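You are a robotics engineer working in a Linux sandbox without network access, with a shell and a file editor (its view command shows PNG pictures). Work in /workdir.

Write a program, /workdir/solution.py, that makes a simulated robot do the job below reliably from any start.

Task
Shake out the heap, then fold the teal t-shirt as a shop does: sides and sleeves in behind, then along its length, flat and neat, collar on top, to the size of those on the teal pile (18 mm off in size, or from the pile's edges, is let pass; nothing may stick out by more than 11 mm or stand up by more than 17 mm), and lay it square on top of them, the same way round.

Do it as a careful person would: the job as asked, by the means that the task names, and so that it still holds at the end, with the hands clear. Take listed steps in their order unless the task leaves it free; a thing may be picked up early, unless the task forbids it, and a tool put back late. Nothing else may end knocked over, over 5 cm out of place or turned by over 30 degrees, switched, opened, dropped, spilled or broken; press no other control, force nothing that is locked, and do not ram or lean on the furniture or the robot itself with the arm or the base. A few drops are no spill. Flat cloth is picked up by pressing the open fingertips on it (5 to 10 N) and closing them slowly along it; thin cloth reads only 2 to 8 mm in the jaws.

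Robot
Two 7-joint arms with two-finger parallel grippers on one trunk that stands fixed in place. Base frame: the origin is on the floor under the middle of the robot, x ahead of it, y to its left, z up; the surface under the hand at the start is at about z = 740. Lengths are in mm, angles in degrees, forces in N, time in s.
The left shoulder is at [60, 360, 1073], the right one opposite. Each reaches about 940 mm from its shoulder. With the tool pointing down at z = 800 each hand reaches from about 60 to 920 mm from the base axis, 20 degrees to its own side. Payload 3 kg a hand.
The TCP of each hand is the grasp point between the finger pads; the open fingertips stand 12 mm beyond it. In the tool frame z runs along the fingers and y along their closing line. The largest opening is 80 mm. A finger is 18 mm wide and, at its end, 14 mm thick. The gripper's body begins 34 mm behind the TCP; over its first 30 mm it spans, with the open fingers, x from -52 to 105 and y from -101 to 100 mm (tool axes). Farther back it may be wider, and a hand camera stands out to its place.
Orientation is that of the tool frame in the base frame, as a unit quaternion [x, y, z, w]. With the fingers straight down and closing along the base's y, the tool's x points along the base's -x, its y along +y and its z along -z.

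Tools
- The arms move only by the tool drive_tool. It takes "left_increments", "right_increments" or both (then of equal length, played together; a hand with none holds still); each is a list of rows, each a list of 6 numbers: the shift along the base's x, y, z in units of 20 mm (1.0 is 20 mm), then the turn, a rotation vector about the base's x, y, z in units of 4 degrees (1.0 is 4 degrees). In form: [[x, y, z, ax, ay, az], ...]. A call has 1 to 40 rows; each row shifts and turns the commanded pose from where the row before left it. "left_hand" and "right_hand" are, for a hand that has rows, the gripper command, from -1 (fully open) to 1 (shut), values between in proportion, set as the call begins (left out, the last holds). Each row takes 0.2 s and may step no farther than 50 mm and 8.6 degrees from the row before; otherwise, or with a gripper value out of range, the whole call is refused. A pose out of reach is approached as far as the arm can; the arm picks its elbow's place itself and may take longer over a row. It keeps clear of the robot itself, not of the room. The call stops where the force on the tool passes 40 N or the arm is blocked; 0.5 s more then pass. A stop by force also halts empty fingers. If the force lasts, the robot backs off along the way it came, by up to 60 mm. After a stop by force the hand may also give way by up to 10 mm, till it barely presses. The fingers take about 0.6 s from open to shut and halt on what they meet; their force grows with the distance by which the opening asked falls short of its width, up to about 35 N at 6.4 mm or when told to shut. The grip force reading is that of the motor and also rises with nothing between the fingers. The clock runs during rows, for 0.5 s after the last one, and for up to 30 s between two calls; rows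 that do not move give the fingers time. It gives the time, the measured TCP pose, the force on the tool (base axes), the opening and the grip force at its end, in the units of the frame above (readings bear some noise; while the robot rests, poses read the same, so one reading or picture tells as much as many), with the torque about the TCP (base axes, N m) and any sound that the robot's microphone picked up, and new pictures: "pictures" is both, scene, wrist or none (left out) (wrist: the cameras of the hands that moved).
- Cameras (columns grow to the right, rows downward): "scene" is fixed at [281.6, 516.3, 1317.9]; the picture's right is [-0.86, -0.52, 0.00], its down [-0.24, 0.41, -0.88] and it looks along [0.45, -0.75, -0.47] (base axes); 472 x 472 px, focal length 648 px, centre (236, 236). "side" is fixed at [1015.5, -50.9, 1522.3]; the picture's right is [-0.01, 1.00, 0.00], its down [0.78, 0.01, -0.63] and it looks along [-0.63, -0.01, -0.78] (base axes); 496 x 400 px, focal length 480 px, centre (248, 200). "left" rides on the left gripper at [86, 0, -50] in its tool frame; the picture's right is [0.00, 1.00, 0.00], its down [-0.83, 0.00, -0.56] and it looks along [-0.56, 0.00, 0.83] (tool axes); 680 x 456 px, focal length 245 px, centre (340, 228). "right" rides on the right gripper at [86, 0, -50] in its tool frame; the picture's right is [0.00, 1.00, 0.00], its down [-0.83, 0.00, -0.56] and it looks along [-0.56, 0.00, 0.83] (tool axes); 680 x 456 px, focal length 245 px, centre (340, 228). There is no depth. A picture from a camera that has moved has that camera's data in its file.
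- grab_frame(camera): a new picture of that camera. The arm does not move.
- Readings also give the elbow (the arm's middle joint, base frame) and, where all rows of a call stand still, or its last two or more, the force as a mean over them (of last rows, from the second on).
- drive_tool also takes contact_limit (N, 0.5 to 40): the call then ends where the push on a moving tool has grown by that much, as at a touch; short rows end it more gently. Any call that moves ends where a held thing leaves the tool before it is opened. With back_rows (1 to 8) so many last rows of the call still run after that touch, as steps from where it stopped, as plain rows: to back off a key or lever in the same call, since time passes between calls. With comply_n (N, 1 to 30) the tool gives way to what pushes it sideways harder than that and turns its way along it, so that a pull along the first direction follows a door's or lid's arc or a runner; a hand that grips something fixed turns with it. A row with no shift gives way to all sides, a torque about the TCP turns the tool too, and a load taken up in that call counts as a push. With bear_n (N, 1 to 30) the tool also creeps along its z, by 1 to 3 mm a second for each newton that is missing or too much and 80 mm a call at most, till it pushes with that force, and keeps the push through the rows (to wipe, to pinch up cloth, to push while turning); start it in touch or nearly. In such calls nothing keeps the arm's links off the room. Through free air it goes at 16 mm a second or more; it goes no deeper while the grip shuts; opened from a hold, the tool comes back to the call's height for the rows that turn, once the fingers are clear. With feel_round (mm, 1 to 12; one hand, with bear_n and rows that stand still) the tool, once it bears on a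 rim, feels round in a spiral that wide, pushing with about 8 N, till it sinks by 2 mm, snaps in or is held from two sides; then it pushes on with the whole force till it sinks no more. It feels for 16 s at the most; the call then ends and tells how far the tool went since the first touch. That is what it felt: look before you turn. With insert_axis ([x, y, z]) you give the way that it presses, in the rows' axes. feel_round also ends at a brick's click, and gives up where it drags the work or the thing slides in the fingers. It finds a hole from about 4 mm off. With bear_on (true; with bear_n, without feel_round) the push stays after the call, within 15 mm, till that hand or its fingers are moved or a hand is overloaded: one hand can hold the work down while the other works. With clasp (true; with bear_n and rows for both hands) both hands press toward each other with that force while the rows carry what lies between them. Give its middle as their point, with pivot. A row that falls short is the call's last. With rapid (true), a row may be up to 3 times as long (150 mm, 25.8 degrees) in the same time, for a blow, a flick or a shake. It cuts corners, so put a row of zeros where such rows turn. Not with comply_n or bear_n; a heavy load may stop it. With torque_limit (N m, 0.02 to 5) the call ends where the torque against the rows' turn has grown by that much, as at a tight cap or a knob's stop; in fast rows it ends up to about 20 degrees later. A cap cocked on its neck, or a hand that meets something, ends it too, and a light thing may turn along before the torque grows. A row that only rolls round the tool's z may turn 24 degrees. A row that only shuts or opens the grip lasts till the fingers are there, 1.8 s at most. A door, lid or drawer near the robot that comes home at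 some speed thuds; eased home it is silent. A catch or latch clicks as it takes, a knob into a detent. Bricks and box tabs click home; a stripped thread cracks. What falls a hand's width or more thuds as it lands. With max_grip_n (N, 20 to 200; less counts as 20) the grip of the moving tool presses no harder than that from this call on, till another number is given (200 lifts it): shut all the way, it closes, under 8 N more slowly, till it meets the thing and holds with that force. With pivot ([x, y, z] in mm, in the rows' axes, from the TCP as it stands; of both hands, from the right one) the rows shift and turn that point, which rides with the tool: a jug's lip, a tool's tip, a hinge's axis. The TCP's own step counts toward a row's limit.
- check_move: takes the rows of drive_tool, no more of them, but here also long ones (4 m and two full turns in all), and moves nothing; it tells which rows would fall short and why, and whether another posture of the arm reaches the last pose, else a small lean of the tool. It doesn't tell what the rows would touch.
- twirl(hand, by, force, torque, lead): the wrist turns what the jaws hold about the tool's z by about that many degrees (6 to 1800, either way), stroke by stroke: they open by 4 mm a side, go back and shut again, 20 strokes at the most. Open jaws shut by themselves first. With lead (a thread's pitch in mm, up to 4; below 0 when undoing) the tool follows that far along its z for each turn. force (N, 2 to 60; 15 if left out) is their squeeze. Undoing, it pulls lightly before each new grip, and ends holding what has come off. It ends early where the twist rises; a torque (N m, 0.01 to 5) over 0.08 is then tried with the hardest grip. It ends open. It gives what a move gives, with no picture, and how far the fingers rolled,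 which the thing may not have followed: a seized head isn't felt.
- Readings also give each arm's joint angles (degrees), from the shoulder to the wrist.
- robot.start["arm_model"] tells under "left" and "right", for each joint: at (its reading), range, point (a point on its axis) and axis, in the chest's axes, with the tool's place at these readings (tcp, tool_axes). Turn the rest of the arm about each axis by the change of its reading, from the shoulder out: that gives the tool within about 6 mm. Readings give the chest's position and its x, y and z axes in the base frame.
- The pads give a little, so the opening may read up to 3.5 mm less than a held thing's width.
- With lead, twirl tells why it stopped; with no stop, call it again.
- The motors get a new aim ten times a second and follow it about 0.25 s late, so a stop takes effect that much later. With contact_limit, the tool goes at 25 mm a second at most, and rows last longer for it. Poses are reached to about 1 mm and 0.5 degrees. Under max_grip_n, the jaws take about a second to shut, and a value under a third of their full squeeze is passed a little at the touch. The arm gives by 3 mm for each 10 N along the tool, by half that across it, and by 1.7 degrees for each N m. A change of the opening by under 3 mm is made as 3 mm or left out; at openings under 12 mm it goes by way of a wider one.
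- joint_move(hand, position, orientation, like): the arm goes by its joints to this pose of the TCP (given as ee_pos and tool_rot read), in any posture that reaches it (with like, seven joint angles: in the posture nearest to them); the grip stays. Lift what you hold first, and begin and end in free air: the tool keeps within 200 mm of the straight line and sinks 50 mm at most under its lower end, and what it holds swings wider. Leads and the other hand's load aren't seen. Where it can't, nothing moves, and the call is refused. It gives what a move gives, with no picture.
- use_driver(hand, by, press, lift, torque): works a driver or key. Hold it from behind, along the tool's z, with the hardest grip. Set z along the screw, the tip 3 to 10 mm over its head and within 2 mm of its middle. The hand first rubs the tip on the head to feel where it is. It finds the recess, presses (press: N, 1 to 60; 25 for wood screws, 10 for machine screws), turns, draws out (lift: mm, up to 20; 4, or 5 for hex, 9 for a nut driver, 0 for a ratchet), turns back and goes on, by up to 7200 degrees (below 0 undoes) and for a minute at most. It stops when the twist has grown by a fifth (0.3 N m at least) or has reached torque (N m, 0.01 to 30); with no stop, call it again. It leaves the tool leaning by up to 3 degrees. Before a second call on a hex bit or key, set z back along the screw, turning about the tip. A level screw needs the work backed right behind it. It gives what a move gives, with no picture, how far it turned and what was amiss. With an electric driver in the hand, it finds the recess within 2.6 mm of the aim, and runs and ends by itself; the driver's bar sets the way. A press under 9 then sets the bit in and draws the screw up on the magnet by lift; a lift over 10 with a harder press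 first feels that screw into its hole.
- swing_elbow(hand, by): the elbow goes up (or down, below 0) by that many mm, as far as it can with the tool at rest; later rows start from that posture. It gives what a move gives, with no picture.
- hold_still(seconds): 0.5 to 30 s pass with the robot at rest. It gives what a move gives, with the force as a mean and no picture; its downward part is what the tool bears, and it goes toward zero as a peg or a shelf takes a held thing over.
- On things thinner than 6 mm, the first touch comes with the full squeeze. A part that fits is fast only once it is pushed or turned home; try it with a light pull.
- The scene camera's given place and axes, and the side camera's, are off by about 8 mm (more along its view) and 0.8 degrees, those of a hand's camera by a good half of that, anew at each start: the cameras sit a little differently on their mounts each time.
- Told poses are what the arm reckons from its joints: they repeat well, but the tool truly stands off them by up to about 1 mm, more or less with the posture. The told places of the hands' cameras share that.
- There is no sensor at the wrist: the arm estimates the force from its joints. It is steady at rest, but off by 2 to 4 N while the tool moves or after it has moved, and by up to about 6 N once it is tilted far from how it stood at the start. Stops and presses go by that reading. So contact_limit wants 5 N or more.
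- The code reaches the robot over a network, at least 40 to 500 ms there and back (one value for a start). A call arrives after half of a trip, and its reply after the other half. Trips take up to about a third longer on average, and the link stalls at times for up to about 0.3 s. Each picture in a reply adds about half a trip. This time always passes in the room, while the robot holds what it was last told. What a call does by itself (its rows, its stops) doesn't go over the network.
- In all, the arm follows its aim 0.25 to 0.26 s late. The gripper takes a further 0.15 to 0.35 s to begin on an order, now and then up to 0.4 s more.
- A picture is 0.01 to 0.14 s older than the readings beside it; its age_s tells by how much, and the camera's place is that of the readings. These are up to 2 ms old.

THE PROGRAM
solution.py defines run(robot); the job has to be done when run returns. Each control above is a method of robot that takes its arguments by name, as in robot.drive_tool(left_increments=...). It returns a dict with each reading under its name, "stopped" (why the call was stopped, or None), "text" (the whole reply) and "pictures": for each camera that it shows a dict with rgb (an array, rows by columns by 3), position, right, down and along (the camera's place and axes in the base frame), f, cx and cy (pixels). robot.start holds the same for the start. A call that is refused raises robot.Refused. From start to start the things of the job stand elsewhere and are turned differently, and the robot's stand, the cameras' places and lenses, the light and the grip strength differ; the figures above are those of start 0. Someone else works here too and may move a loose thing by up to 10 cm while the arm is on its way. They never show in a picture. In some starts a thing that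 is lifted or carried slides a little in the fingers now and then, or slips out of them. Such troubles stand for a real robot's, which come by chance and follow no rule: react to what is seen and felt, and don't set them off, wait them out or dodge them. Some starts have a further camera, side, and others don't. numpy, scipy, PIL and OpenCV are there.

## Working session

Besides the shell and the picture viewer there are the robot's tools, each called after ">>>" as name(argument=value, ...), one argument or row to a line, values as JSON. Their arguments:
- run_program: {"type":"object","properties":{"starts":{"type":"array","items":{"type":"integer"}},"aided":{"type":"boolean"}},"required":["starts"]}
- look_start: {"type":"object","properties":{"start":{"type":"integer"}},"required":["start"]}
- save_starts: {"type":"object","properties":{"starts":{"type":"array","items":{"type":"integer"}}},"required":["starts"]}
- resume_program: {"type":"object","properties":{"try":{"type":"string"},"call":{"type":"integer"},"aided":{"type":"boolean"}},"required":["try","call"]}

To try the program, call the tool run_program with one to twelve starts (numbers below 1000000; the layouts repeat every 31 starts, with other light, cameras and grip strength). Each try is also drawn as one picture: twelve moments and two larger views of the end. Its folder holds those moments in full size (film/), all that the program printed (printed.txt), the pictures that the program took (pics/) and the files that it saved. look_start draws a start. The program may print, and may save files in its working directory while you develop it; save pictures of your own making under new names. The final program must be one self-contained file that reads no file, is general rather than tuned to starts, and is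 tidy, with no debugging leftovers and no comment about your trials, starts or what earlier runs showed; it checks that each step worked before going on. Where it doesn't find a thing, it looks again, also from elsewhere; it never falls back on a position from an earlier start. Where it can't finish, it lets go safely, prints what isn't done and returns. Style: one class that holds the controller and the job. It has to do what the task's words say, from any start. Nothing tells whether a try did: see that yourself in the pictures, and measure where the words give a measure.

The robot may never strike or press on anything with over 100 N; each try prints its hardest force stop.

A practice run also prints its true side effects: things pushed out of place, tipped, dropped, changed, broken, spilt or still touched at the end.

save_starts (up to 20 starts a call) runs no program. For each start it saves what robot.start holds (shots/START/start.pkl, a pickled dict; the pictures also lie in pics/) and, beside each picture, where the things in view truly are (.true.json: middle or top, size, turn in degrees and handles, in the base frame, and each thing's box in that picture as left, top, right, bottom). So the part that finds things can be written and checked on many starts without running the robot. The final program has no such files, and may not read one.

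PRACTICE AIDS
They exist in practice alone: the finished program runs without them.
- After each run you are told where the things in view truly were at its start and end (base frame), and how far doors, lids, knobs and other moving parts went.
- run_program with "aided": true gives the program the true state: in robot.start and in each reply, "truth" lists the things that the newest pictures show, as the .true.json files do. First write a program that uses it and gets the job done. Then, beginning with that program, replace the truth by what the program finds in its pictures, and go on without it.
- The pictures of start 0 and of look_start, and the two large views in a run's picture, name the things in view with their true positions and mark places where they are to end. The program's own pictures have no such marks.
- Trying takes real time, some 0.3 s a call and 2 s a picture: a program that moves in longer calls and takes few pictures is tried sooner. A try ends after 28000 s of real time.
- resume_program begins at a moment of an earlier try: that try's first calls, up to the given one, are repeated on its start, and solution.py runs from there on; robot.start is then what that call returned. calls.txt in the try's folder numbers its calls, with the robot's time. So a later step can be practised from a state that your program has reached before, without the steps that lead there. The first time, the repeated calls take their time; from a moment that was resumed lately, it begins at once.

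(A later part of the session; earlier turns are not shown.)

```bash
cd /workdir && sed -n 680,1000p dev/main.py
```

```text
        self.middle = outline.mean(0)
        corners = tips(outline)
        grips = [(tip - 22 * way, heading(way) + 90, 80) for tip, way in corners]
        if self.next_corner is not None:
            tip, way = min(corners, key=lambda corner: np.linalg.norm(corner[0] - self.next_corner))
            grips.insert(0, (tip - 14 * way, heading(way), 44))
        for side in (1, -1):
            frame, miss = match(sleeve(side), outline)
            if np.mean(miss < 8) > 0.84:
                grips.insert(0, (place(frame, (114, 232 * side)), frame[2] + 75 * side, 44))
        missed, self.missed, self.next_corner = self.missed, np.zeros(2), None
        for point, closing, opening in grips:
            pose = self.grip_pose("left", point, closing, 30)
            if pose is not None and local(self.edge, point)[0] > 15 and np.linalg.norm(point - missed) > 30:
                self.missed = point
                self.pinch({"left": pose}, opening)
                self.missed = np.zeros(2)
                return
        raise RuntimeError("no corner of the shirt lies within reach")

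    def take_tail(self):
        """Shakes the shirt by the corner in the left hand, draws it along the table and takes its far end too."""
        turn = np.r_[np.clip(self.aim["left"][3], -150, -40), 0, 0]
        high, *low = (np.r_[self.at(self.line, self.start + way, z), turn]
                      for way, z in ((-20, 575), (500, 60), (581, 60)))
        self.carry({"left": [self.moved("left", 150), high]}, 70, rapid=True)
        self.shake(["left"], 2)
        self.carry({"left": low})
        outline = self.shirt_outline(self.look("right", self.at(self.line, self.start + 150), 330))
        require(outline is not None, "the shirt's tail is not in sight")
        self.middle = outline.mean(0)
        lengths = np.linalg.norm(outline - self.aim["left"][:2], axis=1)
        tip = outline[lengths.argmax()]
        way = unit(tip - outline[np.linalg.norm(outline - tip, axis=1) < 45].mean(0))
        pose = self.grip_pose("right", tip - 14 * way, heading(way), 45)
        if pose is None or lengths.max() < 385:
            self.glide({"left": self.moved("left", -25)})
            self.next_corner = tip
            raise RuntimeError("the shirt did not fall open")
        self.pinch({"right": pose}, 44)

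    def lay_diagonal(self):
        """Shakes the shirt between both hands and lays it down toward the robot; the right hand keeps its hold."""
        span = min(np.linalg.norm(self.aim["left"][:2] - self.aim["right"][:2]) + 55, 490)
        first, end = min(self.depth + 220, 850 - self.near), self.depth - 150

        def pose(h, depth, z, slack=0):
            side = self.hem_side + 10 + (span - slack if h == "left" else 0)
            return np.r_[self.at(depth, side, z), self.aim[h][3], 0, 0]

        self.carry({h: [self.moved(h, 90), pose(h, self.depth, 440)] for h in HANDS}, 60, rapid=True)
        self.shake(HANDS, 2)
        self.carry({h: [pose(h, first, 350), pose(h, end + 30, 40), pose(h, end, 22, 15)] for h in HANDS})
        self.let_go(["left"], 70)

    def find_side(self):
        """Checks that a sleeve shows and the right hand has the hem of that side; gives how far down it holds."""
        share = self.see_shirt(sleeve(1), self.at(self.depth, self.hem_side + 280), 520,
                               self.edge[2] - 90 - np.arange(20, 70, 6))
        u, v = local(self.frame, self.aim["right"][:2])
        if share < 0.8 or not 320 < u < 520 or abs(v - 160) > 55:
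            self.regrips += 1
            free = self.outline[local(self.edge, self.outline)[:, 0].argmax()]
            self.next_corner = self.aim["right"][:2] if self.regrips % 2 else free
            raise RuntimeError("the hands did not hold a sleeve and the hem")
        return min(u + 35, 462)

    def spread(self, side, hem=462):
        """Takes shoulder and hem of one side, shakes the shirt and lays that side down last, farthest away."""
        held = {"left": np.array([60, 128]), "right": np.array([hem, 158])}
        self.pinch({h: self.grip_pose(h, self.spot(held[h] * [1, side])[0], self.frame[2] + 90, 90)
                    for h in HANDS if not self.holding(h)}, 44)
        turn = wrapped(self.work[2] - self.frame[2])
        ends = {h: np.r_[place(self.work, held[h]), self.aim[h][3] + turn] for h in HANDS}
        self.carry({h: self.moved(h, 95) for h in HANDS})
        self.lay(ends, across(ray(self.work[2])), 420, 14, 2, 25)
        self.let_go(HANDS, 50)
        share = self.see_shirt(pattern(), place(self.work, (240, 0)), 520)
        require(share > 0.42 and abs(wrapped(self.frame[2] - self.work[2])) < 30, "the shirt does not lie flat")

    def shake_out(self):
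        self.take_corner()
        self.take_tail()
        self.lay_diagonal()
        self.spread(1, self.find_side())
        if not self.face_up:
            self.spread(-1)
            require(self.face_up, "the shirt does not lie face up")

    # ---- folding ----

    def fold_near_side(self):
        held = {"left": (46, -CREASE), "right": (464, -CREASE)}
        spots = {h: self.spot(held[h]) for h in HANDS}
        self.pinch({h: self.grip_pose(h, point, turn + 90, 20) for h, (point, turn) in spots.items()}, 44)
        ends = {h: np.r_[place(self.strip, held[h]), self.aim[h][3] + wrapped(self.strip[2] - spots[h][1])]
                for h in HANDS}
        self.lay(ends, -across(ray(self.strip[2])), 385, 20, 1, 30)
        self.let_go(HANDS, 34, 70)
        share = self.see_shirt(pattern(1), place(self.strip, (240, 0)), 470, within=18)
        require(share > 0.92 and self.face_up, "the first side did not fold in cleanly")

    def fold_far_side(self):
        line = self.side_line(-CREASE)
        points = {h: place(line, (local(line, self.spot((u, CREASE))[0])[0], 2 * CREASE))
                  for h, u in zip(HANDS, (46, 464))}
        way = across(ray(line[2]))
        self.pinch({h: self.grip_pose(h, points[h], heading(way), 20) for h in HANDS}, 44)
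        self.lay({h: np.r_[points[h], self.aim[h][3]] for h in HANDS}, way, 191, 20)
        self.let_go(HANDS, 34, 70)

    def see_strip(self):
        """The frame where the strip is to be folded, heading to the collar, and half the way between the pinches."""
        self.withdraw(HANDS)
        share = self.see_shirt(pattern(2), place(self.strip, (240, 0)), 450)
        require(share > 0.85 and self.face_up, "the second side did not fold in cleanly")
        axis = (self.side_line(-CREASE) + self.side_line(CREASE)) / 2
        p = local(axis, self.outline)
        hem = np.median(p[(p[:, 0] > p[:, 0].max() - 30) & (abs(p[:, 1]) < 80), 0])
        u = (p[:, 0].min() + hem) / 2 - 11  # the collar's half lies outermost and uses up more in the bend
        v = p[abs(p[:, 0] - u) < 20, 1]
        return np.r_[place(axis, (u, (v.max() + v.min()) / 2)), wrapped(axis[2] + 180)], np.ptp(v) / 2 - INSET

    def pair(self, frame, half, z, roll=0, pitch=0):
        """Both hands to either side of a frame's axis, leaned inward, and leaned so that they reach and have room."""
        points = dict(zip(HANDS, place(frame, [(0, half), (0, -half)])))
        axes = np.r_[0, 0, frame[2]]
        lean, out = np.array([pitch, -roll], float), local(axes, self.outward("left", points["left"]))
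        while np.linalg.norm(lean) < 66 and self.stretch("left", np.r_[points["left"], z, 0, place(axes, lean)]) > 711:
            lean += 0.5 * unit(75 * out - lean)
        leans = dict(zip(HANDS, place(axes, [lean, lean * [1, -1]])))
        aside = ray(heading(self.outward("right", points["right"])) + self.aside)
        gap = (points["left"] - points["right"] - 3.5 * (leans["left"] - leans["right"])) @ aside
        leans["left"] -= min(max(self.room - gap, 0) / 3.5, 45) * aside
        return {h: leaned(points[h], z, frame[2] + turn, leans[h]) for h, turn in zip(HANDS, (-90, 90))}

    def follow(self, steps, *pace, **options):
        """Carries the cloth with both hands close together, with more room between the wrists where they meet."""
        while True:
            poses = [self.pair(*step) for step in steps]
            arrived = self.glide({h: [p[h] for p in poses] for h in HANDS}, *pace, **options)
            require(self.holding(*HANDS), "the cloth slipped out of a hand")
            if arrived:
                return
            require(self.room < 300, "an arm was stopped on its way")
            self.room += 25
            gone = np.argmin([np.linalg.norm((p["right"] - self.aim["right"])[:3]) for p in poses])
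            steps, pace = steps[gone:], (30,)

    def take_middle(self, frame, half):
        """Pinches both edges of the strip, the near one first, which then leans aside to let the other hand in."""
        points = dict(zip(HANDS, place(frame, [(0, half), (0, -half)])))
        poses = {h: self.touching(h, points[h], frame[2] + turn) for h, turn in zip(HANDS, (-90, 90))}
        require(all(p is not None for p in poses.values()), "the strip lies out of reach")
        self.swing("left", self.eased("left", poses["left"] + 140 * UP))
        self.pinch({"left": poses["left"]}, 76, 8, 9)
        inward = np.r_[unit(points["left"] - points["right"]), 0, 0, 0, 0]
        tight = poses["right"] + 18 * inward
        for self.room, self.aside in itertools.product((225, 250, 275, 300), (78, 100, 55)):
            aside = self.pair(frame, half, TABLE + 52)["left"]
            if self.reaches({"left": [aside] * 3, "right": [self.aim["right"], tight + 90 * UP, tight]}):
                break
        self.carry({"left": [self.moved("left", 15), aside]}, 25)
        self.travel({"right": poses["right"] + 110 * UP}, {"right": 76}, "wrist")
        outline = self.shirt_outline(top_view(self.camera("right"), TABLE + 4, points["right"]))
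        require(outline is not None, "the strip's far edge is not in sight")
        p = local(frame, outline)
        crept = p[abs(p[:, 0]) < 20, 1].min() + half + INSET
        self.pinch({"right": poses["right"] + np.clip(crept, 0, 15) * inward}, 76, 8, 9)
        self.carry({"right": self.moved("right", 25)}, 25)

    def over_pile(self, u, v=0):
        return np.r_[place(self.pile, (u, v)), self.pile[2]]

    def fold_onto_pile(self):
        """Lifts the strip by its middle, so that it folds in two, and lays it on the pile from the far end."""
        frame, half = self.see_strip()
        self.take_middle(frame, half)
        span, roll, pitch = 60, 17, 10
        clear = frame + np.r_[60 * unit((600, 0) - frame[:2]), -8]
        beside = self.over_pile(20, 200)
        self.follow([(frame, half, TABLE + 60), ((frame + clear) / 2, span + 10, TABLE + 180, 12),
                     (clear, span + 5, TABLE + 290, roll),
                     *((clear + (beside - clear) * share, span, PILE_TOP + 275, roll) for share in (0.33, 0.66, 1)),
                     (self.over_pile(FAR_END), span, PILE_TOP + 275, roll)], 32, rest=3)
        self.room = 200
        self.follow([(self.over_pile(FAR_END), span, PILE_TOP + 235, roll),
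                     (self.over_pile(-3), span, PILE_TOP + 112, roll, pitch / 2),
                     (self.over_pile(-81), span, PILE_TOP + 46, roll, pitch),
                     (self.over_pile(-91), half, PILE_TOP + 30, 0, pitch)], (42, 42, 30, 14))
        self.laid = True
        self.let_go(HANDS, 44, 80)
        self.withdraw(HANDS)

    # ---- at the pile ----

    def pressing(self, u, v):
        pose = self.touching("right", place(self.pile, (u, v)), self.pile[2] + 180)
        require(pose is not None, "the pile lies out of reach")
        return pose + (PILE_TOP - TABLE) * UP

    def shove(self, pose, speed):
        """Moves the right hand in touch with the pile, going on where a jolt has stopped it."""
        for _ in range(6):
            self.glide({"right": pose}, speed)
            if not self.read["stopped"]:
                return

    def shortfall(self, margin):
        """How far the pile must come for the left hand to reach over its far end."""
        hand = place(self.pile, (FAR_END + margin, 60))
        for shift in range(0, 300, 5):
            point = hand - shift * ray(self.edge[2])
            if self.stretch("left", np.r_[point, PILE_TOP + 240, 0, 64 * self.outward("left", point)]) < 712:
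                break
        return shift

    def draw_pile_near(self):
        """Finds the pile again and, if it is too far for the left hand, slides it nearer."""
        require(self.see_pile(), "the pile is not in sight")
        way = ray(self.edge[2])
        for _ in range(6):
            if self.shortfall(0) == 0:
                return
            before, pose = self.pile[:2], self.pressing(-15, 0)
            self.travel({"right": pose + 50 * UP}, {"right": 80})
            self.glide({"right": pose + 6 * UP}, 15)
            self.shove(pose - 12 * UP, 3)
            self.shove(pose - 12 * UP - np.r_[self.shortfall(12) * way, 0, 0, 0, 0], 6)
            self.glide({"right": self.moved("right", 90)}, 30)
            require(self.see_pile(), "the pile is not in sight")
            self.drawn += (before - self.pile[:2]) @ way
        require(self.shortfall(-15) == 0, "the pile lies out of reach")

    def push_pile_back(self):
        """Pushes the pile by its lowest shirt to where it stood before it was drawn near."""
        for lean, like in itertools.product((28, 22, 16), (None, WRIST_OVER)):
            if self.drawn < 25:
                return
            before, way, axis = self.pile[:2].copy(), ray(self.edge[2]), ray(self.pile[2])
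            behind, end = (np.r_[point, TABLE + 19, self.pile[2] + 180, lean * axis]
                           for point in (before - 150 * axis, before - FAR_END * axis + (self.drawn - 8) * way))
            try:
                self.swing("right", behind + 100 * UP, like)
            except self.robot.Refused:
                continue
            if self.glide({"right": behind}, 25, {"right": 80}) and abs(self.aim["right"][2] - behind[2]) < 3:
                self.shove(end, 10)
            back = self.aim["right"] - np.r_[30 * axis, 0, 0, 0, 0]
            self.glide({"right": [back, back + 110 * UP]}, 30)
            self.pile[:2] = before + self.drawn / 2 * way
            require(self.see_pile(30 + 20 * self.laid), "the pile is not in sight")
            self.drawn -= (self.pile[:2] - before) @ way
        require(self.drawn < 40, "the pile is not back in its place")

    def pat(self):
        path = [self.pressing(u, v) + dz * UP for u, v in PATS for dz in (42, 7, 7, 42)]
        self.travel({"right": path[0] + 30 * UP}, {"right": 80})
        self.glide({"right": path}, (45, 18, 18, 42) * len(PATS))

    def check_stack(self):
        """Checks that the shirt keeps within the pile's edges and shows its print where the pile did."""
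        view = self.look("right", self.pile[:2], 430, z=52)
        self.outline = next((o for o in outlines(view, view.teal) if encloses(o, self.pile[:2])), None)
        require(self.outline is not None, "the shirt is not on the pile")
        overhang = abs(local(self.pile, self.outline)).max(0) - self.pile_size / 2 - (11, 7)
        offsets = [abs(local(self.pile, middle) - (-45, 0)) / (25, 19) for middle in prints(view, 4000)]
        require(overhang.max() < 17 and any(offset.max() < 1 for offset in offsets),
                "the shirt does not lie square on the pile")

    def take_from_pile(self):
        pose = self.grip_pose("right", place(self.pile, (50, -40)), self.pile[2], 90)
        require(pose is not None, "the pile lies out of reach")
        self.laid = False
        self.pinch({"right": pose + (PILE_TOP - TABLE) * UP}, 80, 22)
        self.put_down()

    # ---- the job ----

    def attempt(self):
        if self.edge is None:
            self.survey()
        else:
            if self.laid:
                self.take_from_pile()
            self.see_pile()
        self.plan()
        self.shake_out()
        self.fold_near_side()
        self.fold_far_side()
        self.draw_pile_near()
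        self.fold_onto_pile()
        self.pat()
        self.check_stack()

    def succeeds(self, step):
        try:
            step()
        except (RuntimeError, ValueError, self.robot.Refused) as trouble:
            print(f"Setback: {trouble}.")
            return False
        return True

    def persist(self, step, times, left_undone):
        """Does a step, again if need be; after a setback the hands put down what they hold."""
        for _ in range(times):
            if self.succeeds(step):
                return
            self.succeeds(self.put_down)
        print(f"Not done: {left_undone}.")

    def run(self):
        self.persist(self.attempt, TRIES, "the shirt does not lie folded on the pile")
        self.persist(self.push_pile_back, 2, "the pile is not back in its place")


def run(robot):
    ShirtFolder(robot).run()
```

```bash
cd /workdir && ls runs/044_start22/ && grep -n 'PRINT\|^fit\|STACK\|TRUE\|^pile' runs/044_start22/log.txt | head -60; cat dev/log.py; cat dev/exp_full.py
```

```text
calls.txt
film
film.png
log.txt
pics
printed.txt
scan_laid.pkl
snap_01corner.pkl
snap_02diag.pkl
snap_03flat.pkl
snap_04one.pkl
snap_05two.pkl
snap_06corner.pkl
snap_07corner.pkl
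snap_08diag.pkl
snap_09flat.pkl
snap_10flat.pkl
snap_11one.pkl
snap_12two.pkl
snap_13corner.pkl
snap_14diag.pkl
snap_15corner.pkl
snap_16diag.pkl
snap_17flat.pkl
snap_18one.pkl
snap_19two.pkl
snap_20corner.pkl
snap_21corner.pkl
snap_22diag.pkl
snap_23corner.pkl
snap_24diag.pkl
snap_25flat.pkl
snap_26one.pkl
snap_27two.pkl
snap_28corner.pkl
snap_29corner.pkl
snap_30diag.pkl
snap_31corner.pkl
snap_32diag.pkl
snap_33corner.pkl
snap_34diag.pkl
snap_35corner.pkl
snap_36diag.pkl
snap_37flat.pkl
snap_38flat.pkl
snap_39one.pkl
snap_40two.pkl
snap_41corner.pkl
snap_42diag.pkl
solution.py
state_02diag.pkl
state_03flat.pkl
state_04one.pkl
state_05two.pkl
state_08diag.pkl
state_09flat.pkl
state_10flat.pkl
state_11one.pkl
state_12two.pkl
state_14diag.pkl
state_16diag.pkl
state_17flat.pkl
state_18one.pkl
state_19two.pkl
state_22diag.pkl
state_24diag.pkl
state_25flat.pkl
state_26one.pkl
state_27two.pkl
state_30diag.pkl
state_32diag.pkl
state_34diag.pkl
state_36diag.pkl
state_37flat.pkl
state_38flat.pkl
state_39one.pkl
state_40two.pkl
state_42diag.pkl
state_laid.pkl
7:pile [ 458.90629028 -307.67435131   -2.50358537] [226.94456264 199.98980027] edge [300, 0, 0] work [584, 348, -90] strip [509, 348, -90]
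25:fit diag 1.0 [710, 289, -138] True
37:fit flat 0.58 [561, 342, 275] True
48:fit one 1.0 [517, 353, 270] True
62:fit two 0.99 [514, 347, 269] True
90:PRINT Setback: the pile lies out of reach.
107:pile [ 456.00807973 -307.0522739    -1.99582449] [221.38043172 198.04954278] edge [300, 0, 0] work [584, 348, -90] strip [509, 348, -90]
117:PRINT Setback: the shirt did not fall open.
124:pile [ 455.59243807 -307.43708375   -1.82099025] [220.92053638 197.50842905] edge [300, 0, 0] work [584, 348, -90] strip [509, 348, -90]
142:fit diag 1.0 [656, 308, -133] False
154:fit flat 0.47 [563, 368, 275] False
166:fit flat 0.6 [582, 346, 269] True
177:fit one 1.0 [507, 357, 269] True
191:fit two 0.97 [507, 352, 269] True
219:PRINT Setback: the pile lies out of reach.
236:pile [ 455.8707415  -307.64758749   -1.92513219] [221.30430878 197.70557962] edge [300, 0, 0] work [584, 348, -90] strip [509, 348, -90]
256:fit diag 0.49 [755, 359, -163] True
258:PRINT Setback: the hands did not hold a sleeve and the hem.
265:pile [ 455.5436952  -307.25168378   -1.95029321] [221.28093648 197.51875879] edge [300, 0, 0] work [584, 348, -90] strip [509, 348, -90]
283:fit diag 1.0 [696, 289, -135] True
295:fit flat 0.74 [573, 347, 270] True
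306:fit one 1.0 [509, 350, 271] True
320:fit two 0.95 [510, 345, 270] True
348:PRINT Setback: the pile lies out of reach.
365:pile [ 455.42590813 -307.20426453   -1.8435163 ] [221.56400952 197.97735141] edge [300, 0, 0] work [584, 348, -90] strip [509, 348, -90]
375:PRINT Setback: the shirt did not fall open.
382:pile [ 455.72087658 -307.52842712   -1.88871825] [221.13604445 197.51265799] edge [300, 0, 0] work [584, 348, -90] strip [509, 348, -90]
400:fit diag 0.49 [768, 331, -163] True
402:PRINT Setback: the hands did not hold a sleeve and the hem.
409:pile [ 455.80537982 -307.44308245   -1.8224054 ] [220.98197739 197.38628766] edge [300, 0, 0] work [584, 348, -90] strip [509, 348, -90]
427:fit diag 1.0 [674, 256, -140] True
439:fit flat 0.44 [571, 357, 273] True
450:fit one 1.0 [510, 346, 269] True
464:fit two 0.96 [502, 346, 270] True
492:PRINT Setback: the pile lies out of reach.
509:pile [ 456.40319597 -307.69614413   -1.78793894] [221.44806362 197.65465255] edge [300, 0, 0] work [584, 348, -90] strip [509, 348, -90]
519:PRINT Setback: the shirt did not fall open.
526:pile [ 456.30005521 -307.80016503   -1.91673447] [221.0296655  197.71212602] edge [300, 0, 0] work [584, 348, -90] strip [509, 348, -90]
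544:fit diag 0.6 [582, 149, -143] False
546:PRINT Setback: the hands did not hold a sleeve and the hem.
553:pile [ 456.1321567  -307.47187254   -1.84843227] [221.03755728 197.79566527] edge [300, 0, 0] work [584, 348, -90] strip [509, 348, -90]
571:fit diag 0.69 [550, 231, -127] False
573:PRINT Setback: the hands did not hold a sleeve and the hem.
580:pile [ 456.05817252 -307.42316085   -1.97220427] [221.05937338 197.67733119] edge [300, 0, 0] work [584, 348, -90] strip [509, 348, -90]
598:fit diag 0.49 [775, 336, -162] False
600:PRINT Setback: the hands did not hold a sleeve and the hem.
607:pile [ 455.77456262 -307.82007519   -1.93713279] [221.4998951  197.64822682] edge [300, 0, 0] work [584, 348, -90] strip [509, 348, -90]
625:fit diag 1.0 [694, 291, -135] False
637:fit flat 0.67 [578, 353, 269] False
649:fit flat 0.69 [586, 350, 267] True
660:fit one 1.0 [508, 356, 270] True
674:fit two 0.95 [505, 348, 270] True
702:PRINT Setback: the pile lies out of reach.
719:pile [ 456.49188876 -307.22421598   -1.81534507] [221.3356589  198.11732077] edge [300, 0, 0] work [584, 348, -90] strip [509, 348, -90]
739:fit diag 0.67 [468, 365, -103] False
741:PRINT Setback: the hands did not hold a sleeve and the hem.
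746:PRINT Not done: the shirt does not lie folded on the pile.


import os, time, builtins, pickle
_log = open('log.txt', 'a')
def log(*a): builtins.print(*a, file=_log, flush=True)
def ints(v): return [int(round(a)) for a in np.ravel(v)]
START = int(os.getcwd().split('start')[-1].split('_')[0])
class Spy:
    def __init__(s, robot):
        s.r = robot; s.start = robot.start; s.Refused = robot.Refused; s.n = 0; s.t = robot.start['time_s']; s.truth = robot.start.get('truth'); s.pics = []
    def __getattr__(s, name):
        def f(**kw):
            t = time.time(); L = getattr(s.r, name)(**kw); s.n += 1
            hs = [h for h in HANDS if h + '_increments' in kw and name == 'drive_tool']
            import inspect
            tag = '/'.join([f.function for f in inspect.stack(0)[1:9] if f.function not in ('drive', 'glide', 'run', '<module>', 'carry', 'travel', 'w', '_run_code', 'follow')][:2])
            if hs:
                log(f"#{s.n} {tag} r{len(kw[hs[0]+'_increments'])} t={L['time_s']} ({L['time_s']-s.t:.1f}/{time.time()-t:.0f})", *[f"{h[0]}:{ints(L[h+'_ee_pos'])} F{ints(L[h+'_contact_force'])} w{L[h+'_width']}" for h in hs])
            else: log(f"#{s.n} {tag} {name}", L['text'][:160] if name == 'check_move' else '')
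            s.t = L.get('time_s', s.t)
            for l in L['text'].split('\n'):
                if not any(l.startswith(a) for a in ('time_s', 'left_', 'right_', 'chest', 'left joints', 'right joints', 'stops so far')) and hs: log('     !', l[:260])
            if L.get('truth'):
                s.truth = L['truth']
                for t in s.truth:
                    if t['name'] == 'teal t-shirt' and kw.get('pictures', 'none') != 'none' and 'survey' not in tag: log('      C', *[ints(p) for p in t['corners']], [int(np.linalg.norm(np.subtract(t['corners'][i][:2], t['corners'][i+1][:2]))) for i in (0, 1)]); log('      T', *[ints(p) for p in t['own_corners']], 'n', ints(t['neck']), t['lies_open'], t['top_z'], {k: v for k, v in t.items() if k not in ('name', 'corners', 'own_corners', 'neck', 'lies_open', 'top_z', 'centre', 'box')} or '')
            return L
        return f
    def shirt(s): return [t for t in s.truth if t['name'] == 'teal t-shirt'][0]
def snap(a, name, polys=(), pts=()):
    v = a.view
    pickle.dump((v.cam, v.z, v.origin + 520, list(polys), list(pts)), open(f'snap_{name}.pkl', 'wb'))
RUN = int(os.path.basename(os.getcwd()).split('_')[0]) if os.path.basename(os.getcwd())[0].isdigit() else int(os.environ.get('RUN', 0))
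def save(a, name):
    pickle.dump({k: v for k, v in a.__dict__.items() if k not in ('robot', 'view', 'read')}, open(f'state_{name}.pkl', 'wb')); log('STATE', name, a.robot.n)
def restore(robot, path, yaws=None):
    a = Dev.__new__(Dev); a.__dict__.update(pickle.load(open('/workdir/runs/' + path, 'rb')))
    a.robot = Spy(robot); a.read = robot.start
    a.aim = {h: a.measured(h, yaws[h] if yaws else a.aim[h][3]) for h in HANDS}
    return a
def tell(a, note='', cam='left'):
    r = a.robot.r.grab_frame(camera=cam); a.robot.n += 1
    for t in r.get('truth', []):
        if t['name'] == 'teal t-shirt':
            c = np.array(t['corners']); o = np.array(t['own_corners'])
            d = unit(a.aim['left'][:2] - a.aim['right'][:2]); mid = (a.aim['left'][:2] + a.aim['right'][:2]) / 2
            log('   @', note, 'across', ints(np.sort((c[:, :2] - mid) @ d)), 'hem', ints((o[:2, :2] - mid) @ d), 'cuffs', ints((o[2:, :2] - mid) @ d), ints(o[:, 2]), 'w', a.read['left_width'], a.read['right_width'])
def widths(a, frame):
    p = local(frame, a.outline); lo = p[:, 0].min(); out = []
    for u in range(15, 235, 25):
        v = p[abs(p[:, 0] - lo - u) < 3, 1]
        out.append(f'{v.min():.0f}/{v.max():.0f}' if len(v) else '-')
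    log('   widths', *out, 'length', int(p[:, 0].max() - lo), 'max', int(np.ptp(p[:, 1])))
def scan(a, name, centre, z=0, hand='left', height=260):
    cams = []
    for d in ((-50, 0), (0, 55), (50, 0), (0, -55)):
        a.glide({hand: a.overhead(hand, np.asarray(centre[:2]) + d, height + z)}, rapid=True, speed=100, rest=2, pictures="wrist")
        cams.append(a.camera(hand))
    pickle.dump((cams, np.asarray(centre[:2]), 740 + z), open(f'scan_{name}.pkl', 'wb'))

_print = print
def print(*a): log('PRINT', *a); _print(*a)
class Dev(ShirtFolder):
    k = 0; SCAN = False
    def look(a, *x, **k):
        a.view = super().look(*x, **k); return a.view
    def shot(a, name, polys=(), pts=()):
        a.k += 1; snap(a, f'{a.k:02d}{name}', polys, pts)
    def plan(a):
        super().plan(); log('pile', a.pile, a.pile_size, 'edge', ints(a.edge), 'work', ints(a.work), 'strip', ints(a.strip))
    def see_pile(a, *x):
        r = super().see_pile(*x)
        log('PILE', r, r and (a.pile.round(1), ints(a.pile_size)), 'drawn', int(a.drawn), [(ints(x['centre'][:2]), x['yaw']) for x in a.robot.truth or [] if x['name'].startswith('folded')])
        return r
    def pinch(a, poses, opening, *x):
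        import inspect
        if inspect.stack(0)[1].function == 'take_corner' and poses['left'] is not None: a.shot('corner', [], [poses['left'][:2]])
        super().pinch(poses, opening, *x)
        if inspect.stack(0)[1].function == 'take_middle': log('   joints', *[(ints(a.read[h + '_joint angles']), ints(a.read[h + '_elbow'])) for h in HANDS], getattr(a, 'room', 0), getattr(a, 'aside', 0), 'CREPT', round(getattr(a, 'crept', 0), 1))
    def see_shirt(a, model, *x, **k):
        import inspect
        q = super().see_shirt(model, *x, **k); name = {'find_side': 'diag', 'spread': 'flat', 'fold_near_side': 'one', 'see_strip': 'two'}.get(inspect.stack(0)[1].function, 'x')
        log('fit', name, round(q, 2), ints(a.frame), a.face_up); a.shot(name, [place(a.frame, model[0])], [a.aim['right'][:2]]); save(a, f'{a.k:02d}{name}')
        return q
    def pat(a):
        save(a, 'laid')
        if a.SCAN: scan(a, 'laid', a.pile, 41, 'right')
        super().pat()
        if a.SCAN: scan(a, 'pat', a.pile, 41, 'right')
    def check_stack(a):
        try: super().check_stack()
        finally:
            if a.outline is not None:
                widths(a, a.pile); p = local(a.pile, a.outline); log('STACK', ints(p.min(0)), ints(p.max(0)), 'print', [ints(local(a.pile, m)) for m in prints(a.view, 4000)])
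            t = a.robot.truth
            if t:
                sh = [x for x in t if x['name'] == 'teal t-shirt']; pl = [x for x in t if x['name'].startswith('folded')]
                if sh: log('   TRUE corners', *[ints(local(a.pile, c[:2])) for c in sh[0]['corners']], 'hem', *[ints(local(a.pile, c[:2])) for c in sh[0]['own_corners'][:2]], 'neck', ints(local(a.pile, sh[0]['neck'][:2])), 'top', sh[0]['top_z'] - 781, 'pile', [(ints(x['centre'][:2]), x['yaw']) for x in pl])
            a.shot('stack', [place(a.pile, box(244, 215))]); save(a, f'{a.k:02d}stack')
def run(robot):
    a = Dev(Spy(robot)); a.SCAN = True; a.run()
```

```bash
cd /workdir && for s in 21 24 25; do echo == $s; grep -n 'PRINT\|^fit\|STACK\|TRUE\|^pile' runs/044_start$s/log.txt | head -50; done
```

```text
== 21
7:pile [ 558.34484702 -296.2337764    -2.78397862] [224.42470392 200.18989662] edge [402, 0, 0] work [675, 348, -90] strip [514, 348, -90]
25:fit diag 1.0 [723, 282, -142] True
37:fit flat 0.75 [662, 348, 270] True
48:fit one 1.0 [520, 349, 270] True
62:fit two 0.95 [517, 348, 270] True
85:PRINT Setback: an arm was stopped on its way.
100:pile [ 557.77896741 -296.26026031   -2.46228106] [222.76064888 199.22288432] edge [402, 0, 0] work [675, 348, -90] strip [514, 348, -90]
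105:PRINT Setback: a hand did not get to the cloth.
113:pile [ 558.81304351 -293.46393275   -2.98464663] [222.60903034 198.40916124] edge [402, 0, 0] work [675, 348, -90] strip [514, 348, -90]
123:PRINT Setback: the shirt did not fall open.
130:pile [ 558.28258974 -293.29989335   -2.80893667] [222.57346423 198.34094539] edge [402, 0, 0] work [675, 348, -90] strip [514, 348, -90]
148:fit diag 0.49 [779, 364, -160] True
150:PRINT Setback: the hands did not hold a sleeve and the hem.
157:pile [ 558.5323667  -293.55076589   -2.77977199] [222.72221973 198.61831803] edge [402, 0, 0] work [675, 348, -90] strip [514, 348, -90]
175:fit diag 1.0 [688, 269, -138] True
187:fit flat 0.64 [676, 330, 270] True
198:fit one 1.0 [515, 345, 271] True
212:fit two 0.93 [516, 343, 270] True
249:STACK [-130, -106] [113, 104] print [[-48, 1]]
== 24
7:pile [ 636.49586613 -283.17517621   -8.6433585 ] [221.95742587 199.25823899] edge [452, 0, 0] work [675, 365, -90] strip [566, 348, -90]
25:fit diag 0.74 [828, 252, -159] False
27:PRINT Setback: the hands did not hold a sleeve and the hem.
34:pile [ 637.1734829  -283.0564233    -8.73181828] [222.22665286 198.42290201] edge [452, 0, 0] work [675, 365, -90] strip [566, 348, -90]
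52:fit diag 1.0 [736, 316, -136] False
64:fit flat 0.55 [671, 364, 274] False
76:fit flat 0.63 [684, 372, 268] True
87:fit one 1.0 [568, 350, 270] True
101:fit two 0.99 [573, 346, 269] True
138:STACK [-124, -109] [123, 103] print [[-47, -2]]
== 25
7:pile [ 574.7979967  -233.96476572   -9.13784351] [222.54189131 197.0312992 ] edge [404, 0, 0] work [675, 414, -90] strip [518, 397, -90]
25:fit diag 0.52 [472, 374, -116] False
27:PRINT Setback: the hands did not hold a sleeve and the hem.
34:pile [ 574.10930579 -233.35137169   -8.95320392] [221.00535064 197.60396968] edge [404, 0, 0] work [675, 414, -90] strip [518, 397, -90]
52:fit diag 0.59 [479, 414, -124] False
54:PRINT Setback: the hands did not hold a sleeve and the hem.
61:pile [ 574.05849597 -233.25428506   -8.97103392] [221.00079635 197.69972022] edge [404, 0, 0] work [675, 415, -90] strip [518, 398, -90]
79:fit diag 0.57 [619, 227, -140] False
81:PRINT Setback: the hands did not hold a sleeve and the hem.
88:pile [ 574.05530335 -233.08029463   -8.91910243] [221.00246615 197.26810917] edge [404, 0, 0] work [675, 414, -90] strip [518, 397, -90]
106:fit diag 1.0 [655, 311, -147] False
118:fit flat 0.44 [655, 439, 276] False
130:fit flat 0.65 [677, 408, 270] True
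141:fit one 1.0 [516, 406, 271] True
155:fit two 0.99 [517, 400, 271] True
192:STACK [-124, -109] [120, 114] print [[-49, 13]]
```

```bash
cd /workdir && sed -n 62,92p runs/044_start22/log.txt | cut -c1-260; echo ======; sed -n 62,112p runs/044_start21/log.txt | cut -c1-300
```

```text
fit two 0.99 [514, 347, 269] True
STATE 05two 52
#53 swing/take_middle joint_move 
#54 pinch/pinch r4 t=126.2 (1.4/1) l:[434, 121, 785] F[2, 0, 0] w75.6
#55 pinch/pinch r2 t=127.2 (1.0/5) l:[434, 121, 761] F[1, -2, 2] w75.6
#56 pinch/pinch r1 t=129.6 (2.4/24) l:[435, 120, 756] F[0, 0, 8] w7.0
   joints ([6, 27, 19, 143, -38, 14, 60], [268, 309, 1319]) ([-26, -15, 20, 142, 7, 52, -140], [64, -330, 1398]) 0 0 CREPT 0
#57 reaches/take_middle check_move every row is in reach
#58 take_middle/fold_onto_pile r6 t=133.5 (3.9/49) l:[433, 121, 791] F[1, 0, 0] w6.7
#59 take_middle/fold_onto_pile r7 t=135.7 (2.2/25) r:[590, 120, 862] F[0, -1, 0] w75.8
#60 pinch/pinch r4 t=137.5 (1.8/20) r:[585, 120, 785] F[0, -2, 2] w75.8
#61 pinch/pinch r2 t=138.5 (1.0/11) r:[585, 119, 760] F[-1, 1, 3] w75.8
#62 pinch/pinch r1 t=140.9 (2.4/29) r:[586, 121, 757] F[-2, -1, 11] w7.1
   joints ([60, 20, -28, 147, 134, 34, -102], [181, 223, 1344]) ([16, 62, 35, 81, -41, 50, -117], [346, -231, 1163]) 225 78 CREPT 0
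#63 take_middle/fold_onto_pile r1 t=141.7 (0.8/12) r:[584, 119, 776] F[0, -2, 1] w7.0
#64 fold_onto_pile/attempt r32 t=150.3 (8.6/92) l:[578, -251, 1056] F[2, 0, 1] w6.6 r:[574, -373, 1053] F[0, 0, 0] w6.8
#65 fold_onto_pile/attempt r13 t=153.7 (3.4/48) l:[366, -226, 811] F[2, -2, 2] w6.6 r:[361, -383, 808] F[0, 0, 1] w7.0
#66 let_go/fold_onto_pile r1 t=155.1 (1.4/17) l:[366, -226, 810] F[2, -1, 0] w43.6 r:[361, -384, 808] F[-1, 0, 1] w43.7
#67 let_go/fold_onto_pile r2 t=156.3 (1.2/12) l:[366, -226, 890] F[1, -1, 1] w43.6 r:[361, -384, 888] F[0, 0, -1] w43.9
#68 withdraw/fold_onto_pile r3 t=157.6 (1.3/2) l:[368, -156, 930] F[1, -1, 0] w43.6
#69 withdraw/fold_onto_pile r3 t=158.8 (1.2/2) r:[358, -454, 929] F[0, 0, 0] w43.9
#70 swing/withdraw joint_move 
#71 swing/withdraw joint_move 
STATE laid 71
#72 scan/pat r5 t=166.8 (2.3/2) r:[331, -307, 954] F[1, 0, 1] w43.9
#73 scan/pat r3 t=168.3 (1.5/2) r:[381, -252, 953] F[0, 0, 0] w43.9
#74 scan/pat r3 t=169.6 (1.3/2) r:[431, -308, 953] F[-1, 0, -1] w43.9
#75 scan/pat r3 t=170.8 (1.2/1) r:[381, -362, 954] F[0, 0, 1] w43.9
PRINT Setback: the pile lies out of reach.
#76 let_go/put_down r1 t=172.3 (1.5/1) l:[500, 400, 1020] F[0, 0, 0] w69.6 r:[381, -362, 954] F[1, 0, 1] w70.0
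#77 let_go/put_down r3 t=173.6 (1.3/1) l:[500, 400, 1119] F[0, 0, -1] w69.6 r:[381, -362, 1054] F[0, 1, 1] w70.0
======
fit two 0.95 [517, 348, 270] True
STATE 05two 52
#53 swing/take_middle joint_move 
#54 pinch/pinch r4 t=132.7 (1.6/1) l:[441, 120, 785] F[-1, 0, 2] w75.9
#55 pinch/pinch r2 t=133.9 (1.2/6) l:[441, 120, 760] F[0, -1, 3] w75.9
#56 pinch/pinch r1 t=139.7 (5.8/55) l:[442, 119, 757] F[0, 0, 9] w7.9
   joints ([6, 27, 19, 142, -37, 15, 60], [270, 309, 1318]) ([-26, -16, 21, 143, 7, 52, -141], [63, -329, 1398]) 0 0 CREPT 0
#57 reaches/take_middle check_move every row is in reach
#58 take_middle/fold_onto_pile r7 t=144.2 (4.5/50) l:[441, 120, 792] F[0, 0, 0] w7.5
#59 take_middle/fold_onto_pile r7 t=146.4 (2.2/26) r:[593, 121, 862] F[2, -1, 0] w75.9
#60 pinch/pinch r4 t=148.6 (2.2/22) r:[582, 121, 785] F[1, -1, 2] w75.9
#61 pinch/pinch r2 t=149.8 (1.2/9) r:[582, 121, 760] F[2, 0, 2] w75.9
#62 pinch/pinch r1 t=153.0 (3.2/29) r:[583, 121, 758] F[1, 0, 9] w6.8
   joints ([55, 20, -24, 146, 133, 35, -102], [190, 231, 1343]) ([17, 61, 33, 82, -39, 49, -118], [343, -227, 1168]) 225 78 CREPT 0
#63 take_middle/fold_onto_pile r1 t=154.0 (1.0/11) r:[583, 120, 778] F[2, 0, -1] w6.6
#64 fold_onto_pile/attempt r32 t=159.4 (5.4/72) l:[501, 65, 1044] F[0, 0, 1] w7.5 r:[611, 1, 1048] F[1, 0, 1] w6.6
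     ! left hand out of reach, approached as far as the arm can: row 12 (row 12: joint 5, 6 at its end (1 is at the shoulder); short by 11.0 mm and 6.0 degrees)
#65 fold_onto_pile/attempt r21 t=160.4 (1.0/13) l:[502, 64, 1046] F[1, 0, 1] w7.5 r:[612, -9, 1052] F[2, -2, -1] w6.6
     ! left hand out of reach, approached as far as the arm can: row 1 (row 1: joint 5, 6 at its end (1 is at the shoulder); short by 8.0 mm and 4.0 degrees)
#66 fold_onto_pile/attempt r21 t=162.1 (1.7/20) l:[522, 42, 1058] F[1, 0, -1] w7.5 r:[606, -56, 1057] F[1, -2, -1] w6.6
     ! left hand out of reach, approached as far as the arm can: row 4 (row 4: joint 5, 6 at its end (1 is at the shoulder); short by 14.0 mm and 7.0 degrees)
#67 fold_onto_pile/attempt r21 t=163.9 (1.8/19) l:[533, 28, 1056] F[1, 0, 1] w7.5 r:[603, -76, 1056] F[0, 0, -3] w6.6
     ! left hand out of reach, approached as far as the arm can: row 5 (row 5: joint 5, 6 at its end (1 is at the shoulder); short by 7.0 mm and 3.0 degrees)
PRINT Setback: an arm was stopped on its way.
#68 let_go/put_down r1 t=165.7 (1.8/20) r:[603, -76, 1055] F[1, 0, -3] w70.4
#69 let_go/put_down r3 t=167.1 (1.4/11) r:[603, -75, 1156] F[1, 1, 0] w70.4
#70 withdraw/put_down r3 t=168.5 (1.4/10) r:[642, -133, 1196] F[0, 0, 1] w70.4
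#71 swing/withdraw joint_move 
#72 lay_out/put_down r20 t=172.3 (1.0/7) l:[533, 28, 1058] F[0, 1, 0] w7.5
     ! left hand out of reach, approached as far as the arm can: row 1 (row 1: joint 5, 6 at its end (1 is at the shoulder); short by 25.0 mm and 8.0 degrees)
#73 lay_out/put_down r6 t=173.3 (1.0/7) l:[532, 29, 1047] F[3, 0, 1] w7.5
     ! left hand out of reach, approached as far as the arm can: row 1 (row 1: joint 5, 6 at its end (1 is at the shoulder); short by 31.0 mm and 5.0 degrees)
#74 let_go/lay_out r1 t=175.1 (1.8/17) l:[532, 29, 1047] F[2, 0, 2] w70.2
#75 let_go/lay_out r3 t=176.1 (1.0/6) l:[532, 29, 1049] F[2, -1, 1] w70.2
     ! left hand out of reach, approached as far as the arm can: row 1 (row 1: joint 5, 6 at its end (1 is at the shoulder); short by 38.0 mm and 0.0 degrees)
#76 swing/withdraw joint_move 
#77 look/look r4 t=182.4 (1.6/3) l:[500, 400, 1020] F[0, 0, 0] w80.1 r:[483, -296, 1122] F[0, 0, 2] w80.1
PILE True (array([ 557.8, -296.3,   -2.5]), [223, 199]) drawn 0 []
pile [ 557.77896741 -296.26026031   -2.46228106] [222.76064888 199.22288432] edge [402, 0, 0] work [675, 348, -90] strip [514, 348, -90]
#78 look/look r4 t=184.4 (2.0/3) l:[477, 270, 1052] F[-1, 0, 1] w80.1 r:[501, -400, 1020] F[0, -2, -1] w80.1
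#79 pinch/pinch r9 t=187.8 (3.4/9) l:[554, -162, 786] F[-4, 3, 16] w79.9
#80 pinch/pinch r2 t=189.0 (1.2/11) l:[555, -162, 785] F[-2, -2, 1] w80.1
     ! stopped in row 2 (left hand): the force on the tool passed its limit at 54 N (the readings are from after the stop); the commanded pose is now the measured one
PRINT Setback: a hand did not get to the cloth.
#81 let_go/put_down r1 t=190.4 (1.4/10) l:[555, -164, 787] F[-2, 0, 9] w70.0 r:[500, -400, 1020] F[1, -1, 1] w70.0
#82 let_go/put_down r3 t=191.9 (1.5/6) l:[554, -163, 884] F[0, -1, -1] w70.0 r:[500, -399, 1120] F[1, -2, 1] w70.0
#83 withdraw/put_down r3 t=193.3 (1.4/1) l:[570, -96, 924] F[1, 0, 0] w70.0
#84 swing/withdraw joint_move 
#85 swing/withdraw joint_move 
#86 look/look r4 t=199.3 (1.8/6) l:[501, 398, 1020] F[0, 0, 2] w79.9 r:[483, -297, 1122] F[0, -1, 0] w80.1
PILE True (array([ 558.8, -293.5,   -3. ]), [223, 198]) drawn 0 []
```

```bash
cd /workdir && sed -n 1,60p runs/044_start29/log.txt | cut -c1-240; ls runs | grep -i 'start7$\|start29$\|start38\|start60'; ls shots | head -50
```

```text
#1 survey/attempt r4 t=1.5 (1.5/3) l:[560, 250, 1200] F[1, 1, 2] w80.0 r:[539, -250, 1201] F[0, 0, -1] w80.0
#2 survey/attempt r5 t=3.9 (2.4/3) l:[600, 200, 1180] F[0, 2, 1] w80.0 r:[600, -199, 1180] F[0, 1, -1] w80.0
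#3 survey/attempt r5 t=6.2 (2.3/3) l:[639, 130, 1000] F[0, 0, 1] w80.0 r:[600, -220, 1000] F[-1, 2, 0] w80.0
#4 survey/attempt r4 t=8.3 (2.1/2) l:[600, 200, 1200] F[0, 1, 1] w80.0 r:[560, -220, 1201] F[-1, 2, 0] w80.0
#5 look/look r4 t=12.2 (3.9/5) l:[500, 400, 1020] F[-1, 0, 0] w80.0 r:[544, -260, 1121] F[-1, 2, 0] w80.0
PILE True (array([ 556.2, -167.6,  -52.7]), [225, 198]) drawn 0 []
pile [ 556.24957582 -167.58985542  -52.694071  ] [225.33061878 197.50908333] edge [176, -176, -45] work [1047, 255, -135] strip [999, 279, -135]
#6 look/look r5 t=14.8 (2.6/4) l:[618, 71, 1052] F[-2, 0, 0] w80.0 r:[500, -400, 1020] F[0, 1, -2] w80.0
#7 pinch/pinch r8 t=17.8 (3.0/2) l:[706, 177, 780] F[0, 2, 2] w80.0
#8 pinch/pinch r2 t=19.1 (1.3/4) l:[706, 177, 755] F[0, 1, 2] w80.0
#9 pinch/pinch r1 t=21.4 (2.3/15) l:[706, 177, 752] F[-2, 1, 3] w6.1
     ! stopped in row 1 (left hand): the force on the tool passed its limit at 40 N (the readings are from after the stop); the commanded pose is now the measured one
#10 pinch/pinch r1 t=22.5 (1.1/7) l:[706, 177, 752] F[-1, 0, 0] w6.1
#11 take_tail/shake_out r10 t=25.6 (3.1/35) l:[765, -13, 1314] F[-1, 1, 0] w6.1
#12 shake/take_tail r4 t=28.8 (3.2/31) l:[766, -12, 1314] F[0, 0, 0] w6.1
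#13 take_tail/shake_out r15 t=33.0 (4.2/49) l:[952, 375, 804] F[-22, 6, 26] w6.0
     ! stopped in row 15 (left hand): the force on the tool passed its limit at 40 N (the readings are from after the stop); the commanded pose is now the measured one
PRINT Setback: an arm was stopped on its way.
#14 let_go/put_down r1 t=34.2 (1.2/11) r:[500, -400, 1020] F[-1, 1, -1] w70.0
#15 let_go/put_down r3 t=35.7 (1.5/14) r:[500, -400, 1121] F[1, 1, -2] w70.0
#16 swing/withdraw joint_move 
#17 lay_out/put_down r30 t=44.8 (7.2/86) l:[932, 324, 802] F[-1, 2, 2] w5.8
     ! stopped in row 30 (left hand): the force on the tool passed its limit at 56 N (the readings are from after the stop); the commanded pose is now the measured one
#18 lay_out/put_down r4 t=46.7 (1.9/23) l:[937, 327, 812] F[1, 1, 1] w5.8
#19 let_go/lay_out r1 t=48.4 (1.7/17) l:[936, 327, 812] F[0, 1, 1] w70.0
#20 let_go/lay_out r3 t=50.0 (1.6/6) l:[937, 327, 932] F[-1, 0, 1] w70.0
#21 swing/withdraw joint_move 
#22 look/look r4 t=55.4 (1.8/2) l:[500, 401, 1020] F[1, 0, 1] w80.0 r:[480, -168, 1122] F[-2, 2, 0] w80.0
PILE True (array([ 554.7, -165.6,  -52.2]), [222, 198]) drawn 0 []
pile [ 554.69295616 -165.60842728  -52.17971794] [221.578589   197.66579801] edge [176, -176, -45] work [1047, 255, -135] strip [998, 279, -135]
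#23 look/look r6 t=58.1 (2.7/4) l:[874, 171, 1052] F[-1, 0, 0] w80.0 r:[500, -400, 1020] F[-1, 0, 0] w80.0
#24 pinch/pinch r7 t=60.8 (2.7/2) l:[664, 53, 779] F[1, 1, 0] w80.0
#25 pinch/pinch r2 t=62.1 (1.3/2) l:[663, 53, 755] F[-1, 1, 1] w80.0
#26 pinch/pinch r1 t=64.6 (2.5/16) l:[664, 54, 752] F[-1, 2, 5] w4.0
     ! stopped in row 1 (left hand): the force on the tool passed its limit at 40 N (the readings are from after the stop); the commanded pose is now the measured one
#27 pinch/pinch r1 t=65.7 (1.1/10) l:[663, 53, 753] F[0, 1, 0] w4.2
#28 take_tail/shake_out r10 t=68.7 (3.0/34) l:[764, -12, 1316] F[-1, 2, 0] w4.0
#29 shake/take_tail r4 t=72.0 (3.3/28) l:[764, -12, 1315] F[-2, 1, 0] w4.0
#30 take_tail/shake_out r15 t=76.1 (4.1/41) l:[950, 401, 800] F[0, 0, 0] w3.9
#31 look/look r7 t=78.9 (2.8/28) r:[809, 108, 982] F[-1, 1, -1] w80.0
#32 take_tail/shake_out r1 t=80.4 (1.5/15) l:[946, 402, 790] F[-1, 0, 0] w3.9
     ! the left forearm leant on something, up to 15 N
     ! stopped in row 1 (left hand): the arm was blocked; the commanded pose is now the measured one
PRINT Setback: the shirt did not fall open.
#33 let_go/put_down r1 t=81.8 (1.4/15) r:[810, 108, 982] F[-2, 1, -1] w70.0
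     ! the left forearm leant on something, up to 8 N
#34 let_go/put_down r3 t=83.4 (1.6/17) r:[809, 108, 1082] F[-1, 2, -1] w70.0
     ! the left forearm leant on something, up to 13 N
#35 swing/withdraw joint_move 
#36 lay_out/put_down r31 t=95.7 (7.6/59) l:[936, 335, 782] F[-1, 0, 0] w3.9
     ! the left forearm leant on something, up to 199 N
     ! stopped in row 31 (left hand): the arm was blocked; the commanded pose is now the measured one
#37 lay_out/put_down r4 t=97.4 (1.7/19) l:[936, 334, 807] F[1, 1, 0] w3.8
     ! the left forearm leant on something, up to 18 N
#38 let_go/lay_out r1 t=99.1 (1.7/14) l:[936, 334, 808] F[-1, 1, 0] w70.0
#39 let_go/lay_out r3 t=100.5 (1.4/6) l:[936, 334, 927] F[0, 0, 0] w70.0
#40 swing/withdraw joint_move 
#41 look/look r4 t=106.8 (2.5/3) l:[500, 400, 1020] F[0, 2, 1] w80.0 r:[481, -166, 1122] F[-2, 2, 0] w80.0
PILE True (array([ 554.9, -165.9,  -52.1]), [222, 198]) drawn 0 []
pile [ 554.90942979 -165.92057555  -52.08300693] [221.63873403 197.81282283] edge [176, -176, -45] work [1046, 254, -135] strip [998, 279, -135]
006_start7
044_start29
0
1
10
11
12
13
14
15
16
17
18
19
2
3
4
5
6
7
8
9
```

```bash
cd /workdir && ls shots/7 shots/7/pics runs/044_start29/film runs/044_start29/pics | head -80; cat dev/snaps.py
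```

```text
runs/044_start29/film:
00_0s.png
01_26s.png
02_69s.png
03_96s.png
04_127s.png
05_166s.png
06_240s.png
07_303s.png
08_375s.png
09_467s.png
10_645s.png
11_733s.png

runs/044_start29/pics:
000_left.json
000_left.png
000_right.json
000_right.png
000_scene.json
000_scene.png
000_side.json
000_side.png
001_left.json
001_left.png
001_right.json
001_right.png
002_left.json
002_left.png
002_right.json
002_right.png
003_left.json
003_left.png
003_right.json
003_right.png
005_left.json
005_left.png
005_right.json
005_right.png
006_left.json
006_left.png
006_right.json
006_right.png
008_left.json
008_left.png
008_right.json
008_right.png
029_left.json
029_left.png
029_right.json
029_right.png
031_left.json
031_left.png
031_right.json
031_right.png
042_right.json
042_right.png
056_left.json
056_left.png
056_right.json
056_right.png
057_left.json
057_left.png
057_right.json
057_right.png
067_right.json
067_right.png
075_left.json
075_left.png
075_right.json
075_right.png
076_left.json
076_left.png
076_right.json
076_right.png
085_right.json
085_right.png
103_left.json
103_left.png
103_right.json
import sys,pickle,os; sys.path.insert(0,'/workdir/dev')
from t_fit import *
run,names,cols,size=sys.argv[1],sys.argv[2].split(','),int(sys.argv[3]),int(sys.argv[4])
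half=float(sys.argv[5]) if len(sys.argv)>5 else 320
only=sys.argv[6].split(',') if len(sys.argv)>6 else None
ims=[]
for d in sorted(glob.glob(f'/workdir/runs/{run}_*'),key=lambda d:int(d.split('start')[-1].split('_')[0])):
    st=d.split('start')[-1]
    if only and st not in only: continue
    for n in (names if names!=['all'] else [f.split('snap_')[-1][:-4] for f in sorted(glob.glob(d+'/snap_*.pkl'))]):
        fs=sorted(glob.glob(f'{d}/snap_{n}.pkl'))
        if not fs: ims.append(np.zeros((size,size,3),'u1'));continue
        cam,z,c,polys,pts=pickle.load(open(fs[-1],'rb'))
        v=TopView(cam,z,c,half,2*half/size)
        ims.append(show(v,[(p,col) for p,col in zip(polys,[(255,0,0),(255,255,0),(255,0,255),(0,0,255)]*3)],[(p,(255,0,255)) for p in pts],f'{st} {fs[-1].split("snap_")[-1][:-4]}',size))
sheet(ims,cols)
```

>>> look_start(
  start=29,
)

```text
time_s: 0.0
left_ee_pos: [543.4, 311.1, 1021.9]
left_tool_rot: [0.0, 1.0, 0.0, 0.0]
left_contact_force: [0.0, 0.0, 0.0]
left_moment: [0.0, 0.0, 0.0]
left_width: 80.0
left_grasp_force: 0.0
left_joint angles: [2.7, -7.1, 3.1, 134.5, 0.5, 52.5, 5.4]
left_elbow: [102.8, 353.7, 1397.1]
right_ee_pos: [589.4, -159.3, 1011.8]
right_tool_rot: [0.0, 1.0, 0.0, 0.0]
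right_contact_force: [0.0, 0.0, 0.0]
right_moment: [0.0, 0.0, 0.0]
right_width: 80.0
right_grasp_force: 0.1
right_joint angles: [15.4, 6.7, 5.5, 119.2, -0.8, 54.1, 21.4]
right_elbow: [172.0, -321.1, 1377.1]
chest position: [0.1, -0.1, 1073.1]
chest axes: [[1.0, -0.0002, 0.0], [0.0002, 1.0, 0.0], [0.0, 0.0, 1.0]]
pictures: runs/045_start29/pics/000_scene.png, runs/045_start29/pics/000_right.png, runs/045_start29/pics/000_left.png, runs/045_start29/pics/000_side.png
```

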